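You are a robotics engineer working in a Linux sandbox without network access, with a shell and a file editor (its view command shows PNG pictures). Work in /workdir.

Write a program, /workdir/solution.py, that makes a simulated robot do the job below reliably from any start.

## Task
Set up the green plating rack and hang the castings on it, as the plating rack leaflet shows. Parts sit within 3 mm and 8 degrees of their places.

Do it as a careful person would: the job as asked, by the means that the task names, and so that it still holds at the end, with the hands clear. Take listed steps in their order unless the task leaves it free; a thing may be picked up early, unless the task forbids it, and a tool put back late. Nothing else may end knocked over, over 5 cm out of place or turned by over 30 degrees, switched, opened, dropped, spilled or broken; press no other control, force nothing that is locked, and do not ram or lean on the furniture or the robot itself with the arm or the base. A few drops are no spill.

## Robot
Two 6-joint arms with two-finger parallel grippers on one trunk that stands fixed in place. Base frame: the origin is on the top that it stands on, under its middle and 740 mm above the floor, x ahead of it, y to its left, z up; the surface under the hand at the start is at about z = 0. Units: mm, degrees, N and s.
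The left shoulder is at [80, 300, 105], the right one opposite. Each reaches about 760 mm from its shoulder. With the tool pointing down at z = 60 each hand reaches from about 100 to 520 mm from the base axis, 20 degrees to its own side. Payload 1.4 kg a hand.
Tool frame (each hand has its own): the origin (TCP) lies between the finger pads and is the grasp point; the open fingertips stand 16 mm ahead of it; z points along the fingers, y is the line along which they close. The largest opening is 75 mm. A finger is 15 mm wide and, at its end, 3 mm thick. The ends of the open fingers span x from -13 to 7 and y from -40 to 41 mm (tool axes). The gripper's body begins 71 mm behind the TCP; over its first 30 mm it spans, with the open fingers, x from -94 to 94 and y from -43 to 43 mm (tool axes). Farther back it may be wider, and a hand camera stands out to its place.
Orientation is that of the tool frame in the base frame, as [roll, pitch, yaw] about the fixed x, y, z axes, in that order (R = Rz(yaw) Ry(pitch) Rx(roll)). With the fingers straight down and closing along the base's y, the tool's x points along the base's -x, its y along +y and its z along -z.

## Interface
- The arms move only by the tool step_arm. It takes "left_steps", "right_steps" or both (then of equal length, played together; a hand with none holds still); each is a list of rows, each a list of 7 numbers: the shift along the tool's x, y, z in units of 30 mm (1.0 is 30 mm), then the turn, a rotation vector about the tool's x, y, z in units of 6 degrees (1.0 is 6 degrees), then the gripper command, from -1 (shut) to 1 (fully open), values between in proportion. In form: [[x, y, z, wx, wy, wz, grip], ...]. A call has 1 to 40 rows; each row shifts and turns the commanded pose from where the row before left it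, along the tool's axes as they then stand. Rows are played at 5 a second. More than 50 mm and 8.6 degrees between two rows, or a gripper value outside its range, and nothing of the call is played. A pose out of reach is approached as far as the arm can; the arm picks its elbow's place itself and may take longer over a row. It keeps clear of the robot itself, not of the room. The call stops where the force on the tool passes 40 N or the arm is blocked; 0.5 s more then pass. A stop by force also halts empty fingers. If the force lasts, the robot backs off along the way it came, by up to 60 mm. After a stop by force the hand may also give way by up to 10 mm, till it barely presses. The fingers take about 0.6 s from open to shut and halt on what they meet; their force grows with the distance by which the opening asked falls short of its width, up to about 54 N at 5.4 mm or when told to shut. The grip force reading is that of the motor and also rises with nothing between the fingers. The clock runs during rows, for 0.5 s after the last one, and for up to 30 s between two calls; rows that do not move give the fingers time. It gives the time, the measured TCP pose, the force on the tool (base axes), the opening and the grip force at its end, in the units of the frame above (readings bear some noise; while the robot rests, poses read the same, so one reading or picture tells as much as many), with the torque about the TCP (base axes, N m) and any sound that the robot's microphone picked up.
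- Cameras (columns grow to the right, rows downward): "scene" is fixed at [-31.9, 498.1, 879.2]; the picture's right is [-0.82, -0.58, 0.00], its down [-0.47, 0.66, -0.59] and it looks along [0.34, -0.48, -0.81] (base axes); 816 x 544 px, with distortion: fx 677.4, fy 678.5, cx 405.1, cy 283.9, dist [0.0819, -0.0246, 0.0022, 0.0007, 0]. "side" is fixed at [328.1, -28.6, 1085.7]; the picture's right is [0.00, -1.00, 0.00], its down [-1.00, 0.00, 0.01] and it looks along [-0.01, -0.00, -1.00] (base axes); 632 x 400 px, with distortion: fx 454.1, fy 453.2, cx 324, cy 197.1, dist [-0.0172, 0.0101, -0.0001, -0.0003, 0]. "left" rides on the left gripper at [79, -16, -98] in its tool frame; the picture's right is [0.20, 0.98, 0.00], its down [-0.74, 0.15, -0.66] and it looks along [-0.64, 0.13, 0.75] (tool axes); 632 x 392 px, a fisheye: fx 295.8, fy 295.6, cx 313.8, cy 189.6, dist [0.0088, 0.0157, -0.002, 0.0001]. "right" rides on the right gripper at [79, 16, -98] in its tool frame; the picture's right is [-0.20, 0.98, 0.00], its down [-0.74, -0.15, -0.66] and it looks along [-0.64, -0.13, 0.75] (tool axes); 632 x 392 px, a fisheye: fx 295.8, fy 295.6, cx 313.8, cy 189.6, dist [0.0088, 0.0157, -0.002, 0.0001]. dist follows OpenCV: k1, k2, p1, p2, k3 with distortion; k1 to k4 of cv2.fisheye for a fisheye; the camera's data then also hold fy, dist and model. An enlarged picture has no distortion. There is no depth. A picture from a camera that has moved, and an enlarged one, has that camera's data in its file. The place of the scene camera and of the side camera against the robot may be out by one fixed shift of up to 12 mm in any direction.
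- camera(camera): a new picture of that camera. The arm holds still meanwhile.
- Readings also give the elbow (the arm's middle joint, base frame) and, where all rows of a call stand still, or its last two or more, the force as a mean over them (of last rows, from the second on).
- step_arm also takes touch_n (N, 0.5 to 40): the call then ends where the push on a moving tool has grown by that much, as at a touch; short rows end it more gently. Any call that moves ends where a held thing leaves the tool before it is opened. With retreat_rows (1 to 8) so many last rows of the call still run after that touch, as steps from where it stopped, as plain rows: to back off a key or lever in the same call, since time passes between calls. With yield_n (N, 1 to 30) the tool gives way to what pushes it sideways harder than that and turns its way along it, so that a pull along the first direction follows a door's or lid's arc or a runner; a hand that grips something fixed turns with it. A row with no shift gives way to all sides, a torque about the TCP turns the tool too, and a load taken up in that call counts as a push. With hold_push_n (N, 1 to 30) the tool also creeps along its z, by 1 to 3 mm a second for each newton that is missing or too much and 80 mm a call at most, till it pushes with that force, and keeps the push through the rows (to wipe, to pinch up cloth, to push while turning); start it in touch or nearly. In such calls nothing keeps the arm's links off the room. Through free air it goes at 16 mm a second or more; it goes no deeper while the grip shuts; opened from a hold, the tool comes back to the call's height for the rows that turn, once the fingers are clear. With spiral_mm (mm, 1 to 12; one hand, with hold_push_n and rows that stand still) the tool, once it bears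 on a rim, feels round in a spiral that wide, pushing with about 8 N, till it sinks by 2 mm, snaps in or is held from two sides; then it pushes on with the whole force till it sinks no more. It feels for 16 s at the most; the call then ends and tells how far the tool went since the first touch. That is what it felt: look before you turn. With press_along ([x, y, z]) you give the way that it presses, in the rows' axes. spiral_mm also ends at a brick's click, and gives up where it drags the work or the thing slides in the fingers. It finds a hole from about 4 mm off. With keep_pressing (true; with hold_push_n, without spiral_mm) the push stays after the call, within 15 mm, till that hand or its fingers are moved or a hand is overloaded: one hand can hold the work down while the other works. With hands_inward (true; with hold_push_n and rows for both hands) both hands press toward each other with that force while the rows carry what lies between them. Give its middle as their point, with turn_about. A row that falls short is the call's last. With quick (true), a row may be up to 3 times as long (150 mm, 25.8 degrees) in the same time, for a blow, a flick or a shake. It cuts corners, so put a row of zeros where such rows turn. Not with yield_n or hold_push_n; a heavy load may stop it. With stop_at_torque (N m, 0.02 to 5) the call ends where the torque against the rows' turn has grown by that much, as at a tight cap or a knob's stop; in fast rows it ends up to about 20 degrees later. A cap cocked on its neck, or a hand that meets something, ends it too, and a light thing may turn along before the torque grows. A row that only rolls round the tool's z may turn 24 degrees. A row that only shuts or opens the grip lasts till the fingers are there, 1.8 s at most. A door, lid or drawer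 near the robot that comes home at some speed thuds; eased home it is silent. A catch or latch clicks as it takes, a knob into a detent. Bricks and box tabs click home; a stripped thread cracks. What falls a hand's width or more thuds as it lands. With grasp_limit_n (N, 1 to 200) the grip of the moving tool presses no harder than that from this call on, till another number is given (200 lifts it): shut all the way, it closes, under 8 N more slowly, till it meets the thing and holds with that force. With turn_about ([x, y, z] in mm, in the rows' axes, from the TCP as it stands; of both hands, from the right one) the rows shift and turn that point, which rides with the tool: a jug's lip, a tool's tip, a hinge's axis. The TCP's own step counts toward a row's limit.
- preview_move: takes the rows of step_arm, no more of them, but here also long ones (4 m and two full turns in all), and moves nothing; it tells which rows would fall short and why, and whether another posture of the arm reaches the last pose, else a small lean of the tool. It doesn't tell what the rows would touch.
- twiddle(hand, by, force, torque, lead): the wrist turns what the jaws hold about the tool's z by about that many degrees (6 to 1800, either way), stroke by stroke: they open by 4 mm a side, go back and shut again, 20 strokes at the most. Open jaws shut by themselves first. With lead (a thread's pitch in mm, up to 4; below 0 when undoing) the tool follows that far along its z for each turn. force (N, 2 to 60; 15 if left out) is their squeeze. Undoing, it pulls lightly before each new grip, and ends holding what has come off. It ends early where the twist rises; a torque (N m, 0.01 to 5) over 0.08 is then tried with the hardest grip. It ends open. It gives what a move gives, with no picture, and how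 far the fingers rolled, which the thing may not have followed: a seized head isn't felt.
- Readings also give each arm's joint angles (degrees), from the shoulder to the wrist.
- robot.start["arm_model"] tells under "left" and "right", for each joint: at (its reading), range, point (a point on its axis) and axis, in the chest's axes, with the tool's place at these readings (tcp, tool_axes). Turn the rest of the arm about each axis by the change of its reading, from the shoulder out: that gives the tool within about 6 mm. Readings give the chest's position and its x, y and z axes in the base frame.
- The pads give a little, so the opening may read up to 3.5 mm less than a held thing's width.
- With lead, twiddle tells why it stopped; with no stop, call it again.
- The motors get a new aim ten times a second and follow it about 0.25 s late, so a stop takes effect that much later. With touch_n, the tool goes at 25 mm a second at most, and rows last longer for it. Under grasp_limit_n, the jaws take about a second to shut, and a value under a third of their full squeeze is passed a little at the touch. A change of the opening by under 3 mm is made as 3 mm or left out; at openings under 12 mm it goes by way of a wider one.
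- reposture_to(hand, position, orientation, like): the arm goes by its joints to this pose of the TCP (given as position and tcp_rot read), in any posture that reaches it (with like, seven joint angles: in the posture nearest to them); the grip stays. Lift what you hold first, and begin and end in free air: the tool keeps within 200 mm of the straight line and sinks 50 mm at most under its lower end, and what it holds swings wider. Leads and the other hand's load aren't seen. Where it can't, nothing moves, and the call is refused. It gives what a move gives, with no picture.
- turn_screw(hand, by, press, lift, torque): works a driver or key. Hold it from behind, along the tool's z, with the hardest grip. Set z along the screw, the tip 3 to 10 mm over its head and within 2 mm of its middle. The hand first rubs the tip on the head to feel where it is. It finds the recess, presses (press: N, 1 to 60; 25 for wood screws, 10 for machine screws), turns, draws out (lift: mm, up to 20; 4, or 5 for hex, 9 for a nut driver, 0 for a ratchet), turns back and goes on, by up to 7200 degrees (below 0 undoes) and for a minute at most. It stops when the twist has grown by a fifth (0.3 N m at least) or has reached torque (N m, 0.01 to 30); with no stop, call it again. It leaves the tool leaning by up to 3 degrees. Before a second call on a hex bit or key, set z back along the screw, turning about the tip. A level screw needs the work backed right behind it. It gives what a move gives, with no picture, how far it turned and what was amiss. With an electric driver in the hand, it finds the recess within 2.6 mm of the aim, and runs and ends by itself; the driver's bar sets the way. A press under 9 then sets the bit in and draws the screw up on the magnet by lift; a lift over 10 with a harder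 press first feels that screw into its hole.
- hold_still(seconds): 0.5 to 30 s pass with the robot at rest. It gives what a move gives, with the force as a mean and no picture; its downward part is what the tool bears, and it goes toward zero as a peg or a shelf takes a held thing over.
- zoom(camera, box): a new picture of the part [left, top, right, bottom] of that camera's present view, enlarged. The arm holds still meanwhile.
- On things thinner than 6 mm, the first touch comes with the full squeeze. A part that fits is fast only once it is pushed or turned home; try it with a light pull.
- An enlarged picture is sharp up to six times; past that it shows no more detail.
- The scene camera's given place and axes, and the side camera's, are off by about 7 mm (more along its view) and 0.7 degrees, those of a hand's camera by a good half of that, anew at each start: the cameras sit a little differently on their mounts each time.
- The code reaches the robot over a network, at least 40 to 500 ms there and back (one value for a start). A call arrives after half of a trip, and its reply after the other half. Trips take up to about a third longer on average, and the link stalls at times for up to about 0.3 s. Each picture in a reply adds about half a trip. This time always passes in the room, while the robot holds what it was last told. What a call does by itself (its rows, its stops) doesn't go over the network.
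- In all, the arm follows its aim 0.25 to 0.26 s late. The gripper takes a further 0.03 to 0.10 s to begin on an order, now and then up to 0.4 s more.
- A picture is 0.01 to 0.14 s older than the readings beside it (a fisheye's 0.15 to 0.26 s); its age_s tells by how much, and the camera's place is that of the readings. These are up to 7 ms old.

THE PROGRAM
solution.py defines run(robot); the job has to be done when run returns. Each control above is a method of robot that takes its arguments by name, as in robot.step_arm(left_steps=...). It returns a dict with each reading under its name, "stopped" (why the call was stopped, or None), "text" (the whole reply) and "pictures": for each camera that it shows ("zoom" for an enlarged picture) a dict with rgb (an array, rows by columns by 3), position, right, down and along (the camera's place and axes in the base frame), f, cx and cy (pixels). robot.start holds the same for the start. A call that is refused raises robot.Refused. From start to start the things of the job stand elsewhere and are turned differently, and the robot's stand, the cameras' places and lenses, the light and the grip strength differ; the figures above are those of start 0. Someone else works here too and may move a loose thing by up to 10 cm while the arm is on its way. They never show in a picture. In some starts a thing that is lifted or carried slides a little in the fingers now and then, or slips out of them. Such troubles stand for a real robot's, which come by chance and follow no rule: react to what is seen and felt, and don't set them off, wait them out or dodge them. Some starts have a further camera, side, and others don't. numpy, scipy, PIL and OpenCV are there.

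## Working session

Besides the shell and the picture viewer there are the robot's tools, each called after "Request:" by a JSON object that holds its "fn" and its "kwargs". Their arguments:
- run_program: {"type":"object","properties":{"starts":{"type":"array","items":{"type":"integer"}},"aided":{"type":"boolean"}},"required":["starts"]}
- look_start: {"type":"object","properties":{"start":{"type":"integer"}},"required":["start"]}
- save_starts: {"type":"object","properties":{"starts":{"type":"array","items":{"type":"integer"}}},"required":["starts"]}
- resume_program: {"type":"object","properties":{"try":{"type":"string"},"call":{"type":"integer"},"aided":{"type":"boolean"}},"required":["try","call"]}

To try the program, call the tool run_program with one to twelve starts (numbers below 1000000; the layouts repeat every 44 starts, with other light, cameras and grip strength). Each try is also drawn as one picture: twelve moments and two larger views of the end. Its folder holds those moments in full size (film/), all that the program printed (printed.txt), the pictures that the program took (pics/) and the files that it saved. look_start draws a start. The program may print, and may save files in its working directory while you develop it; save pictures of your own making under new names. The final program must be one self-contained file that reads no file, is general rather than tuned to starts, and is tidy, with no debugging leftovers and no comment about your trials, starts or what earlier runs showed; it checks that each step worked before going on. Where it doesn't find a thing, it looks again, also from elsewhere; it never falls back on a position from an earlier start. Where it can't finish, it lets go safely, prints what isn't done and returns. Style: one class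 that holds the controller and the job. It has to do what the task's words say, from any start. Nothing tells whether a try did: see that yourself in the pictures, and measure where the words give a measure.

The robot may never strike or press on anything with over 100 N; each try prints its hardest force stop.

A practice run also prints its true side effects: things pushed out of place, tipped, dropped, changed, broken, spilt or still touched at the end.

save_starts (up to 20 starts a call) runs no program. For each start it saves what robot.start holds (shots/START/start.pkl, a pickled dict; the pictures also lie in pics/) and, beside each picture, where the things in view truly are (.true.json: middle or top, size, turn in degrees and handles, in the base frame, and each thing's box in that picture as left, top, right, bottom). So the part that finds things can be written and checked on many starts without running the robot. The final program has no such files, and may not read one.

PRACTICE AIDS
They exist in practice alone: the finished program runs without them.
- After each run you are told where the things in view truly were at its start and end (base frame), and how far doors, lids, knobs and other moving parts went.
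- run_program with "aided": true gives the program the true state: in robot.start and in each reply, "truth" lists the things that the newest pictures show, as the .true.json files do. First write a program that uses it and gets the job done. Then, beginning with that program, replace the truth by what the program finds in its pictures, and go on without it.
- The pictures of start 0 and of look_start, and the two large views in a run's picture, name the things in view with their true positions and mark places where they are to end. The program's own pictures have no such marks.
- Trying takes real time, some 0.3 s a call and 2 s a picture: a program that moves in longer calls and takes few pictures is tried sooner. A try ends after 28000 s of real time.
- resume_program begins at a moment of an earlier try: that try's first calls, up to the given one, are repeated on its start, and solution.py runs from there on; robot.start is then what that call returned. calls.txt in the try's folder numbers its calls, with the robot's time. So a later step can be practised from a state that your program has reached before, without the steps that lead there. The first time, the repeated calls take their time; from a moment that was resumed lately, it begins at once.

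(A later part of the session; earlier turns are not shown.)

View /workdir/m.png

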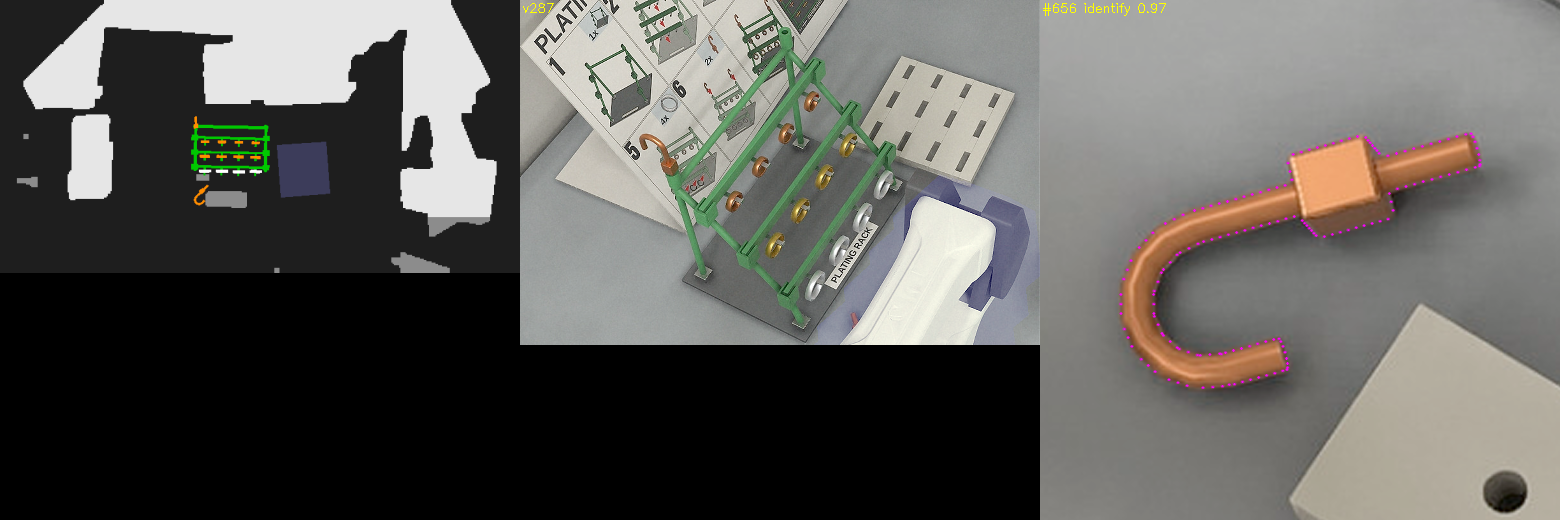

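```bash
cd /workdir && cat > a24.py <<'E'
from fake import *
D=load(sys.argv[1]);j=object.__new__(Fake);vars(j).update(D['st']);j.robot=Rb()
s=next(s for s in j.seats if not s.thing);k=s.kind;t=j.loose(k)[0]
print(t.pose.round(2),[ (a.body_room,len(a.bumps)) for a in j.arms])
names=['table','walls','clutter','others']+[x.kind for x in j.things]
from collections import Counter
for a in j.arms:
  C=Counter()
  for i,g in enumerate(SHIFTING_GRASPS[k]):
    tool=t.pose@g.pose
    if tool[2,2]>.1: continue
    poses=j.way_in(k,tool,False)[::-1];path=np.array([j.solve(a,p) for p in poses]);sp=leeway(path).min()
    if sp<1: C['lee j%d'%np.argmin(np.minimum(path-LOWEST,HIGHEST-path).min(0))]+=1;continue
    cr=a.body_room-min(j.body_gap(a,x) for x in path[[0,-1]])
    G=np.min([j.gaps(j.body_balls(a,q,p,g.width+14),j.robot_balls([]),[t],2.5) for p,q in zip(poses,path)],0)
    print(a.name[0],i,path[0].round(),'cr %.0f'%cr,{names[n]:round(G[n],1) for n in np.flatnonzero(G<0)})
  print(C)
E
python3 a24.py 30.25 | sed 's/np.float64//g'| head -70
```

```text
[[ -0.71  -0.09  -0.7  212.13]
 [ -0.7    0.09   0.71 177.82]
 [  0.     0.99  -0.12   6.06]
 [  0.     0.     0.     1.  ]] [(12.0, 0), (12.0, 0)]
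l 3 [-40.  12. 119.  64.   2.   2.] cr -19 {'clutter': (-5.9), 'bar': (-15.3), 'medium hoop': (-10.0), 'ring': (-8.6), 'large hoop': (-8.9)}
l 7 [-40.   2. 127.  56.   2.   2.] cr -6 {'clutter': (-5.9), 'bar': (-11.1), 'large hoop': (-1.9)}
l 11 [-39.  -9. 136.  49.   3.   3.] cr 12 {'clutter': (-5.4), 'bar': (-6.3), 'large hoop': (-2.6)}
l 15 [-38. -26. 148.  38.   5.   4.] cr 40 {'clutter': (-5.4)}
l 18 [-39.  -8. 135.  49.   3.   3.] cr 10 {'clutter': (-5.4), 'bar': (-5.1), 'large hoop': (-1.4)}
l 22 [-40.  22. 111.  72.   1.   1.] cr -19 {'clutter': (-6.5), 'bar': (-32.1), 'medium hoop': (-17.2), 'ring': (-25.3), 'large hoop': (-19.3)}
l 26 [-34. -52. 164.  29.   9.   5.] cr 57 {'clutter': (-5.1)}
l 30 [-39.  -5. 131.  49.   3.   2.] cr -7 {'clutter': (-5.4), 'bar': (-2.5), 'medium hoop': (-2.8), 'large hoop': (-1.1)}
l 34 [-41.  25. 106.  75.   1.   1.] cr -27 {'clutter': (-9.3), 'bar': (-28.9), 'medium hoop': (-17.0), 'ring': (-35.8), 'large hoop': (-12.2)}
l 38 [-35. -44. 162.  23.   8.   4.] cr 42 {}
l 42 [-38. -13. 139.  49.   3.   3.] cr 30 {'bar': (-5.4), 'large hoop': (-0.2)}
l 46 [-40.  19. 117.  70.   1.   1.] cr -10 {'clutter': (-1.1), 'bar': (-18.3), 'medium hoop': (-13.0), 'ring': (-10.9), 'large hoop': (-18.7)}
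l 50 [-32. -60. 165.  36.  10.   7.] cr 66 {}
l 54 [-28. -17. 143.  50.   5. -31.] cr -23 {'table': (-1.9), 'frame': (-0.3)}
l 58 [-19.  15. 124.  67.  15. -18.] cr -33 {'table': (-2.1), 'frame': (-41.9), 'bar': (-32.6), 'medium hoop': (-8.6), 'ring': (-25.4), 'large hoop': (-18.5)}
l 59 [-100.  -35.  168.   51.  -33.   75.] cr 70 {'table': (-7.0)}
l 62 [-60. -49. 161.  45. -29. -58.] cr 23 {'table': (-2.7)}
l 66 [-21. -25. 149.  53.   7. -69.] cr 6 {'table': (-2.3)}
l 67 [-60. -31. 152.  53.   0.  72.] cr 24 {'table': (-2.3)}
l 70 [  1.   3. 141.  57.  29. -41.] cr -6 {'table': (-3.1)}
l 71 [-86.  -2. 146.  55. -24.  40.] cr 37 {'table': (-3.1), 'clutter': (-4.7)}
l 78 [-46. -14. 140.  49.   2.  -4.] cr 24 {'clutter': (-11.7)}
l 82 [-45.  18. 117.  70.   3.  -3.] cr -13 {'clutter': (-14.3), 'bar': (-31.0), 'medium hoop': (-28.0), 'large hoop': (-18.3)}
l 86 [-49. -62. 166.  37.  -1.  -6.] cr 54 {'table': (-0.0), 'clutter': (-5.4)}
l 90 [-57.   1. 130.  51. -23. -18.] cr -16 {'clutter': (-5.9)}
l 94 [-50.  29. 105.  77. -16. -22.] cr -52 {'clutter': (-5.2), 'frame': (-24.3), 'bar': (-33.2), 'medium hoop': (-2.0), 'large hoop': (-11.2)}
l 98 [-67. -35. 162.  20. -33.  -8.] cr 59 {'table': (-0.0), 'clutter': (-8.1)}
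l 102 [-60.  -6. 139.  51. -23. -20.] cr 11 {'table': (-4.1), 'clutter': (-6.7)}
l 106 [-51.  23. 116.  73. -15. -23.] cr -36 {'table': (-4.1), 'clutter': (-10.2), 'bar': (-13.7), 'medium hoop': (-0.2), 'large hoop': (-22.2)}
l 110 [-76. -46. 165.  34. -37. -17.] cr 57 {'table': (-4.7)}
l 114 [-45.   1. 131.  62. -14. -51.] cr -38 {'table': (-4.9), 'bar': (-1.4), 'large hoop': (-5.5)}
l 115 [-67. -11. 144.  65.  -9. 107.] cr 24 {'table': (-4.8)}
l 118 [-30.  23. 116.  75.   1. -40.] cr -48 {'table': (-5.1), 'clutter': (-10.7), 'frame': (-19.1), 'bar': (-29.8), 'medium hoop': (-23.0), 'ring': (-13.3), 'large hoop': (-4.8)}
l 119 [-95.  -4. 155.  56. -30.  79.] cr 71 {'table': (-16.6)}
l 122 [-72. -12. 146.  56. -40. -74.] cr 6 {'table': (-5.7)}
l 126 [-29.   2. 131.  67.  -1. -78.] cr -22 {'table': (-4.5), 'frame': (-15.1), 'bar': (-5.2), 'medium hoop': (-8.7)}
l 127 [-54.  -2. 134.  67.   5.  78.] cr -6 {'table': (-4.5), 'clutter': (-6.5)}
l 130 [ -9.  17. 128.  70.  18. -57.] cr -29 {'table': (-5.8), 'frame': (-11.7), 'bar': (-9.0)}
l 131 [-76.  13. 133.  67. -14.  56.] cr 9 {'table': (-5.8), 'clutter': (-11.2)}
l 134 [ -58.    5.  131.   73.  -25. -108.] cr -11 {'table': (-5.7), 'clutter': (-7.2)}
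l 135 [-24.   4. 131.  75.  30. 109.] cr -17 {'table': (-5.7), 'frame': (-25.0), 'bar': (-7.8), 'medium hoop': (-16.7), 'ring': (-0.6)}
l 138 [-67.  -3. 136.  54. -23. -28.] cr 1 {'table': (-4.3), 'clutter': (-13.4)}
l 142 [-56.  24. 115.  74. -13. -27.] cr -46 {'table': (-4.3), 'clutter': (-17.9), 'frame': (-4.5), 'bar': (-11.6), 'large hoop': (-15.6)}
l 146 [-86. -36. 162.  37. -42. -31.] cr 62 {'table': (-5.0), 'clutter': (-12.4)}
l 150 [-22.   4. 126.  55.  28.  23.] cr -15 {'clutter': (-8.0), 'frame': (-32.0), 'bar': (-32.4), 'medium hoop': (-5.9), 'ring': (-33.5), 'large hoop': (-8.2), 'hook': (-12.7)}
l 158 [ -7. -26. 156.  26.  44.  18.] cr 30 {'table': (-0.0), 'clutter': (-5.4), 'frame': (-5.7), 'bar': (-5.0)}
l 162 [-18.  -2. 134.  56.  28.  26.] cr 15 {'table': (-4.1), 'frame': (-19.8), 'bar': (-7.3), 'medium hoop': (-7.5), 'ring': (-3.2), 'large hoop': (-6.8)}
l 166 [-29.  24. 113.  75.  17.  25.] cr -18 {'table': (-4.1), 'clutter': (-11.3), 'frame': (-21.2), 'bar': (-35.3), 'medium hoop': (-14.9), 'ring': (-37.2), 'large hoop': (-17.5)}
l 167 [  27.  -21.  168.   48.   47. -111.] cr 47 {'table': (-22.2)}
l 170 [  2. -32. 159.  38.  48.  31.] cr 57 {'table': (-4.7)}
l 174 [ -3. -20. 151.  45.  32.  -6.] cr 35 {'table': (-6.7)}
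l 178 [ -7.  15. 128.  64.  32.   6.] cr 14 {'table': (-6.9), 'frame': (-18.8), 'bar': (-14.5), 'large hoop': (-8.2)}
l 182 [-14. -85. 171.  50.  16. -32.] cr 59 {'table': (-7.5)}
l 186 [ -1. -54. 165.  47.  25. -53.] cr 35 {'table': (-7.2)}
l 187 [-79. -66. 168.  52. -16.  58.] cr 64 {'table': (-7.2)}
l 190 [ 14.  -2. 151.  48.  44. -19.] cr 19 {'table': (-15.1)}
l 191 [-101.   -6.  157.   45.  -39.   17.] cr 57 {'table': (-15.0)}
l 198 [-24.  -6. 137.  53.  28.  20.] cr 28 {'table': (-4.3), 'clutter': (-6.6), 'frame': (-3.3), 'bar': (-1.7), 'large hoop': (-8.2)}
l 202 [-34.  22. 116.  73.  19.  21.] cr -10 {'table': (-4.3), 'clutter': (-10.2), 'frame': (-2.7), 'bar': (-30.5), 'medium hoop': (-31.4), 'ring': (-13.8), 'large hoop': (-23.1)}
l 206 [ -6. -42. 163.  37.  45.  20.] cr 68 {'table': (-5.0), 'clutter': (-5.1)}
Counter({'lee j5': 42, 'lee j3': 2})
r 3 [ 65.  46.  66.  62. -11. 110.] cr -45 {'clutter': (-5.9), 'bar': (-11.0), 'medium hoop': (-10.0), 'large hoop': (-8.9)}
r 7 [ 68.  49.  57.  71.  -2. 113.] cr -21 {'clutter': (-5.9), 'bar': (-11.1), 'large hoop': (-1.9)}
r 22 [ 62.  43.  74.  54. -21. 107.] cr -70 {'clutter': (-6.5), 'bar': (-0.2), 'medium hoop': (-17.2), 'large hoop': (-19.3)}
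r 27 [ 69.  46.  62.  57. -25. -64.] cr -54 {'clutter': (-5.9), 'bar': (-10.1), 'medium hoop': (-1.7), 'large hoop': (-4.6)}
r 34 [ 59.  43.  75.  55. -21. 105.] cr -88 {'clutter': (-9.3), 'bar': (-8.9), 'medium hoop': (-17.0), 'ring': (-3.7), 'large hoop': (-12.2)}
```

```bash
cd /workdir && cat src/p0.py | sed -n 1,124p; sed -n 100,186p src/p1.py
```

```text
"""Sets up the plating rack: three bars, twelve castings and two hooks.

Every thing is found by fitting the outline of its shape to enlarged pictures.  The rack's frame doubles as the
gauge by which the arms and the cameras are calibrated.  Lengths are in mm, angles in degrees, poses are 4 x 4.
"""
import functools
import itertools
from types import SimpleNamespace as Bag

import cv2
import numpy as np
from numpy.linalg import inv, norm
from scipy import ndimage
from scipy.sparse.csgraph import dijkstra
from scipy.spatial import ConvexHull
from scipy.spatial.distance import cdist
from scipy.spatial.transform import Rotation

# ---------------------------------------------------------------- poses and kinematics

UP = np.array([0., 0., 1.])
JOINTS = [((60, 300, 104.9), 2), ((20, 0, 0), 1), ((0, 0, 264), 1), ((-60, 0, 245), 1), ((0, 0, 74), 0),
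          ((0, 0, 0), 2)]  # each joint's offset from the one before, and its axis
TCP = np.array([44, 0, 166.27])
LOWEST = np.array([-148., -88, 25, -88, -84, -118])
HIGHEST = np.array([148., 118, 175, 88, 84, 118])


def unit(v):
    v = np.asarray(v, float)
    return v / (norm(v, axis=-1, keepdims=True) + 1e-12)


def frame(x=0., y=0., z=0., rx=0., ry=0., rz=0.):
    """The pose with this position and rotation vector."""
    pose = np.eye(4)
    pose[:3, :3] = cv2.Rodrigues(np.radians([rx, ry, rz]))[0]
    pose[:3, 3] = x, y, z
    return pose


def twist(pose):
    """The six numbers from which frame() makes this pose."""
    return np.r_[pose[:3, 3], np.degrees(cv2.Rodrigues(pose[:3, :3].copy())[0].ravel())]


def apply(pose, points):
    return np.asarray(points, float) @ pose[:3, :3].T + pose[:3, 3]


def heading(pose):
    return np.degrees(np.arctan2(pose[1, 0], pose[0, 0]))


def carrier(about):
    """Takes a small motion from the frame `about` into the frame in which that is given."""
    carry = np.kron(np.eye(2), about[:3, :3])
    carry[:3, 3:] = np.radians(np.cross(about[:3, 3], about[:3, :3].T).T)
    return carry


def spread(sigmas, about=np.eye(4)):
    """The covariance of a small motion whose six parts are independent in the frame `about`."""
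    return carrier(about) @ np.diag(np.square(sigmas)) @ carrier(about).T


def chain(side, q):
    """The frames of the six joints and of the tool."""
    pose, frames = np.eye(4), []
    for (offset, axis), angle in zip(JOINTS, np.radians(q)):
        step, a, b = np.eye(4), (axis + 1) % 3, (axis + 2) % 3
        step[a, a] = step[b, b] = np.cos(angle)
        step[b, a], step[a, b] = np.sin(angle), -np.sin(angle)
        step[:3, 3] = offset[0], side * offset[1], offset[2]
        pose = pose @ step
        frames.append(pose)
    tool = pose.copy()
    tool[:3, 3] = apply(pose, TCP)
    return np.array(frames + [tool])


def joint_axes(frames):
    return np.array([pose[:3, axis] for pose, (_, axis) in zip(frames, JOINTS)])


def jacobian(frames, point):
    """Shift of `point` and turn of the tool, in base axes, for a degree of each joint."""
    axes = joint_axes(frames)
    return np.vstack([np.radians(np.cross(axes, point - frames[:6, :3, 3])).T, axes.T])


def gravity(frames):
    """The rough torque (N m) that the arm's own weight puts on each joint."""
    at = frames[:6, :3, 3]
    masses = np.array([0, 1.4, 1., .8, 0, .8])
    centres = np.vstack([(at[:5] + at[1:]) / 2, apply(frames[5], [3, 0, 70])])
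    levers = np.einsum('jk,jkc->jc', np.triu(np.tile(masses, (6, 1))), centres[None] - at[:, None])
    return 9.81e-3 * (np.cross(UP, levers) * joint_axes(frames)).sum(1)


def angles_for(side, pose):
    """The joint angles for one tool pose or a stack of them; NaN where it is out of reach."""
    axes = pose[..., :3, :3]
    wrist = pose[..., :3, 3] - axes @ TCP - np.multiply(JOINTS[0][0], [1, side, 1])
    swing = np.arctan2(wrist[..., 1], wrist[..., 0])
    cos, sin = np.cos(swing)[..., None], np.sin(swing)[..., None]
    out, across = cos * axes[..., 0, :] + sin * axes[..., 1, :], cos * axes[..., 1, :] - sin * axes[..., 0, :]
    pitch = np.arctan2(out[..., 2], axes[..., 2, 2]) % (2 * np.pi)
    reach = np.hypot(wrist[..., 0], wrist[..., 1]) - 20 - 74 * np.sin(pitch)
    height = wrist[..., 2] - 74 * np.cos(pitch)
    upper, fore = 264, np.hypot(60, 245)
    bend = (reach ** 2 + height ** 2 - upper ** 2 - fore ** 2) / (2 * upper * fore)
    bend = np.arccos(np.where(abs(bend) <= 1, bend, np.nan))
    shoulder = np.arctan2(reach, height) - np.arctan2(fore * np.sin(bend), upper + fore * np.cos(bend))
    elbow = bend + np.arctan2(60, 245)
    return np.degrees(np.stack([swing, shoulder, elbow, pitch - shoulder - elbow,
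                                -np.arcsin(np.clip(across[..., 2], -1, 1)),
                                np.arctan2(across[..., 0], across[..., 1])], -1))


def leeway(q):
    """How many degrees are left to the nearest joint limit."""
    return np.nan_to_num(np.minimum(q - LOWEST, HIGHEST - q), nan=-99.).min(-1)

    return shape


def casting_shape(radius, colour):
    """Origin in the middle, axis along x.  The more its rim mirrors the room, the smaller it looks."""
    scale = {'copper': 1.006, 'gold': 1.002, 'silver': .995}[colour]
    section = [(way * x, scale * (radius - depth)) for way in (-1, 1)
               for x, depth in ((3.3, WALL), (3.55, 1.4), (3.15, .35), (1.1, 0))]
    angles = np.linspace(0, 2 * np.pi, 25)
    pieces = [convex([[x, r * np.cos(a), r * np.sin(a)] for x, r in section for a in pair], 1.6)
              for pair in zip(angles, angles[1:])]
    pieces[0].boxes = [(frame(rx=angle), [2.5, radius - 1, .4 * radius - 1, 1]) for angle in (0, 45, 90, 135)]
    return union(pieces, colour)


def hook_shape():
    """Origin in the middle of the collar, stem toward -z, curl toward +x."""
    curl = [[13 - 13 * np.cos(a), 0, 26 + 13 * np.sin(a)] for a in np.linspace(0, np.pi, 9)]
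    wire = [[0, 0, 6.9]] + curl
    pieces = [brick([-5.9, -5.9, -6.9], [5.9, 5.9, 6.9], 1.5), rod([0, 0, -23.8], [0, 0, -6.9], 2.9, 1.5, ends=True),
              rod(curl[-1], [26, 0, 16], 2.75, 1.5, ends=True)]
    return union(pieces + [rod(a, b, 2.75, 1.5) for a, b in zip(wire, wire[1:])], 'copper')


SHAPES = {'frame': rack_shape(), 'bar': bar_shape(True, False), 'prongs': bar_shape(False, True), 'hook': hook_shape(),
          'ring': casting_shape(RADIUS['ring'], 'copper'),
          'medium hoop': casting_shape(RADIUS['medium hoop'], 'gold'),
          'large hoop': casting_shape(RADIUS['large hoop'], 'silver'),
          'tray': union([brick([-80, -76, 0], [80, 76, 12])], 'pale')}
CLOSE_UPS = {**SHAPES, 'bar': bar_shape(True, True)}

# A finger's cross-sections in the tool frame, less their rounding: z, from x, to x, inner and outer face.
FINGER = np.array([[15.3, -2.9, 5.8, .76, 2.3], [6, -11.8, 6.3, .65, 3.8], [-8, -22.6, 6.2, .8, 6],
                   [-22, -34.8, 7, 1.6, 10.1], [-36, -50.2, 6.8, 3.2, 16.4], [-52, -94, 7.3, 3.2, 26],
                   [-66, -94, 7.3, 3.2, 27]])
FINGER_ROUNDING = .7


@functools.lru_cache
def hand_shape(opening):
    """The hand as its own camera sees it, with the edges of the fingers' ends."""
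    pieces = [convex([[x, way * (opening / 2 + y), cut[0]] for cut in pair for x in cut[1:3] for y in cut[3:]],
                     1.5, FINGER_ROUNDING) for way in (-1, 1) for pair in zip(FINGER, FINGER[1:])]
    shape = union(pieces + [brick([-94, -66, -88], [9, 66, -58])], 'dark')
    shape.edges = shape.edges[shape.edges[:, 2] > -33]
    return shape


@functools.lru_cache
def hand_balls(side, opening):
    """Balls (x, y, z, radius) that cover the hand, with a margin that grows away from the fingertips."""
    balls = []
    for z in (15.3, 11.5, 7, 1, -6, -15, -25, -36, -44, -52, -64):
        low, high, inner, outer = (np.interp(-z, -FINGER[:, 0], FINGER[:, k]) for k in range(1, 5))
        margin = FINGER_ROUNDING + .08 * (16 - z)
        balls += [[x, way * (opening / 2 + y), z, margin] for way in (-1, 1) for y in (inner, outer)
                  for x in np.linspace(low, high, 2 + int((high - low) / (7 + 2 * margin)))]
    balls += [[x, y, -74, 20] for x in np.linspace(-83, -4, 5) for y in np.linspace(-32, 32, 4)]
    balls += [[-44, 0, z, 42] for z in (-105, -135, -166)]
    balls += [[-15 + 103 * k, -18 * side * k, -120 + 12 * k, 16] for k in np.linspace(0, .8, 6)]
    return np.array(balls + [[88, -18 * side, -108, 24]])


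def link_balls(frames):
    """Balls that cover an arm from its foot to its wrist, and the motor that stands out there."""
    at = frames[:, :3, 3]
    spine = [at[0] * [1, 1, .4], at[1], at[2], apply(frames[2], [-60, 0, 50]), at[3], at[4]]
    return np.array([[*(a + (b - a) * k), 50] for a, b in zip(spine, spine[1:])
                     for k in np.linspace(0, 1, 2 + int(norm(b - a) / 45))]
                    + [[*apply(frames[4], [-out, 0, 0]), 43] for out in (42, 68)])


def box_distance(points, half):
    outside = abs(points) - half
    return norm(np.maximum(outside, 0), axis=-1) + np.minimum(outside.max(-1), 0)


def gap_to(shape, pose, balls, enough):
    """The least distance from the balls to a shape, or `enough` where it is more."""
    points = (balls[:, :3] - pose[:3, 3]) @ pose[:3, :3]
    near = box_distance(points - shape.middle, shape.half) - balls[:, 3] < enough + shape.half.max() / 5
    if not near.any():
        return enough
    local = points[near] @ shape.box_poses[:, :3, :3].transpose(0, 2, 1) + shape.box_poses[:, None, :3, 3]
    sizes = shape.box_sizes[:, None]
    return min(enough, (box_distance(local, sizes[..., :3]) - sizes[..., 3] - balls[near, 3]).min())
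```

```bash
cd /workdir && ./w.sh 30.25 612 688 200 | grep -E "REVIEW|PRINT|shift|grip|before|BLOCK|pick|settle" | cut -c1-170; python3 - <<'E'
from v import *
D=load('30.25')
for t in D['truth']:
    if 'large' in t['name'] or 'frame' in t['name']: print({k:t[k] for k in t if k in('name','centre','yaw','tilt','size')})
E
```

```text
[613] settle 1 [1.1 -2.7 .1 -.3 -.2 -.3] -> [.5 -.9 .1 0 -.1 .] F [.0, -1.3, -.3]
[614] settle 0 [-.3 .6 .2 0 0 .] -> [-.3 .6 .2 0 0 .] F [-.4, -1.2, 1.6]
[614] before [-.3 .6 .2 0 0 .] TRUE [3.4 3 11.4 0 12.]
[615] grip 46.0 45.6 TRUE [2.4 1 .4 -6 30.]
[623] REVIEW large hoop [1.4 .6 .2] 6 yaw 6 s1.43 TRUE [1.4 1 -.6 8 22.]
[623] REVIEW large hoop [2.1 .6 .] 2 yaw -1 s1.42 TRUE [2.4 1 .4 -2 23.]
[623] REVIEW large hoop [.9 .8 .] 1 yaw 1 s1.23 TRUE [1.4 1 -.6 1 3.]
[623] REVIEW large hoop [3 .7 .2] 5 yaw -4 s1.34 TRUE [2.4 1 .4 -6 30.]
[623] shift_casting large hoop
[623] pick left large hoop 
[629] settle 0 [-.9 -.7 .4 0 .1 -.1] -> [-.9 -.7 .4 0 .1 -.1] F [-2.4, -.4, 2.5]
[630] grip 0 34.6 
[632] settle 0 [-.1 0 -.2 .1 -.1 -.] -> [-.1 0 -.2 .1 -.1 -.] F [-.9, -2.3, 1.1]
[633] settle 0 [-.3 -.2 .2 0 0 -.1] -> [-.3 -.2 .2 0 0 -.1] F [-1.3, -1.0, 1.8]
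[633] before [-.3 -.2 .2 0 0 -.1] TRUE [.4 -6 4.4 0 12.]
[634] grip 46.0 46.4 TRUE [-.6 1 .4 -14 43.]
[637] shift_casting large hoop
[637] pick left large hoop 
[643] settle 0 [-.1 -.1 -.5 0 -.1 .3] -> [-.1 -.1 -.5 0 -.1 .3] F [-1.3, .1, .8]
[644] grip 0 6.8 
[644] !! pick the fingers missed the large hoop
[644] !! shift_casting the fingers missed the large hoop
[644] PRINT the fingers missed the large hoop
[645] grip 46.0 46.0 
[650] REVIEW large hoop [-.7 -.7 .1] 10 yaw -9 s1.41 TRUE [-.6 -1 -.6 -8 46.]
[650] REVIEW large hoop [1.3 -1.3 .1] 2 yaw -1 s1.43 TRUE [1.4 -2 .4 -1 22.]
[650] REVIEW large hoop [.5 -1.3 .] 1 yaw 0 s1.18 TRUE [.4 -2 .4 0 3.]
[650] REVIEW large hoop [7 -.5 .1] 2 yaw 1 s1.40 TRUE [7.4 -1 .4 4 135.]
[650] shift_casting large hoop
[650] pick left large hoop 
[657] settle 0 [0 .6 .4 0 .2 -.1] -> [0 .6 .4 0 .2 -.1] F [-.3, .0, 1.7]
[658] grip 0 34.6 
[661] settle 1 [-1.1 .1 -1.2 0 0 -.2] -> [-.3 -.4 .6 -.6 -.7 .4] F [1.0, -1.0, -.4]
[663] settle 1 [1.7 -2.2 1.8 -.8 -.5 .1] -> [.3 .3 -.5 .4 .2 -.2] F [-1.4, 1.7, .3]
[663] before [.3 .3 -.5 .4 .2 -.2] TRUE [1.4 -7 2.4 5 36.]
[664] grip 46.0 45.6 TRUE [.4 -1 -.6 9 67.]
[667] shift_casting large hoop
[667] pick left large hoop 
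[673] settle 0 [-.5 .2 .1 -.2 -.1 -.1] -> [-.5 .2 .1 -.2 -.1 -.1] F [-1.4, -.9, 1.6]
[674] grip 0 34.6 
[676] settle 0 [-.1 .3 -.9 .1 .1 -.1] -> [-.1 .3 -.9 .1 .1 -.1] F [.6, -3.3, .4]
[677] settle 0 [0 .5 .2 .1 0 .] -> [0 .5 .2 .1 0 .] F [.0, .7, 2.6]
[677] before [0 .5 .2 .1 0 .] TRUE [-.6 -3 2.4 2 139.]
[678] grip 46.0 45.6 TRUE [-.6 -2 -.6 3 135.]
[684] REVIEW large hoop [.5 -.7 .1] 3 yaw 2 s1.42 TRUE [.4 -1 -.6 9 67.]
[684] REVIEW large hoop [1.3 -1.3 .1] 2 yaw -1 s1.43 TRUE [1.4 -2 .4 -1 22.]
[684] REVIEW large hoop [.4 -1.3 .] 1 yaw 1 s1.14 TRUE [.4 -2 -.6 0 3.]
[684] REVIEW large hoop [-.3 -1.2 .1] 2 yaw 1 s1.17 TRUE [-.6 -2 -.6 3 135.]
{'name': 'plating rack frame', 'centre': [340.0, 90.0, 108.0], 'size': [250.0, 170.0, 215.0], 'yaw': -90.0, 'tilt': 0}
{'name': 'cast large hoop', 'centre': [267.0, 114.0, 48.0], 'size': [36.0, 7.0, 36.0], 'yaw': -90.0, 'tilt': 3}
{'name': 'cast large hoop', 'centre': [267.0, 167.0, 48.0], 'size': [36.0, 7.0, 36.0], 'yaw': -81.0, 'tilt': 67}
{'name': 'cast large hoop', 'centre': [268.0, 10.0, 49.0], 'size': [36.0, 7.0, 36.0], 'yaw': -91.0, 'tilt': 22}
{'name': 'cast large hoop', 'centre': [266.0, 62.0, 48.0], 'size': [36.0, 7.0, 36.0], 'yaw': 93.0, 'tilt': 135}
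```

```bash
cd /workdir && for s in 21 22 24 26 28 29 30 31; do echo "== $s"; ./lg.sh 30.$s | grep -E "PRINT|text|MOVED|shift_cast|take_out" | grep -v '!! [a-z]' | cut -c1-110 | tr '\n' ';' | cut -c1-900; echo; done
```

```text
== 21
[84] PRINT the bar is not where it was;[281] PRINT the fingers missed the ring;[322] PRINT the ring is not where it was;

== 22
[159] PRINT the bar is not where it was;[182] PRINT the bar is not where it was;[214] PRINT the bar is not where it was;[256] PRINT the right hand does not see the rack where it was;[707] text ['stopped in row 4 (right hand): the held thing left the tool'];[707] PRINT the right arm stopped: stopped in row 4 (right hand): the held thing left the tool;[785] shift_casting large hoop;

== 24
[459] PRINT the fingers missed the large hoop;[519] PRINT the hook is not where it was;

== 26
[490] shift_casting large hoop;[593] !! RACK MOVED [388.0, 33.0, 108.0] -85.0 0;

== 28
[608] shift_casting large hoop;

== 29
[464] shift_casting large hoop;[594] shift_casting large hoop;

== 30

== 31
[216] PRINT the ring is not where it was;[232] PRINT the ring is not where it was;
```

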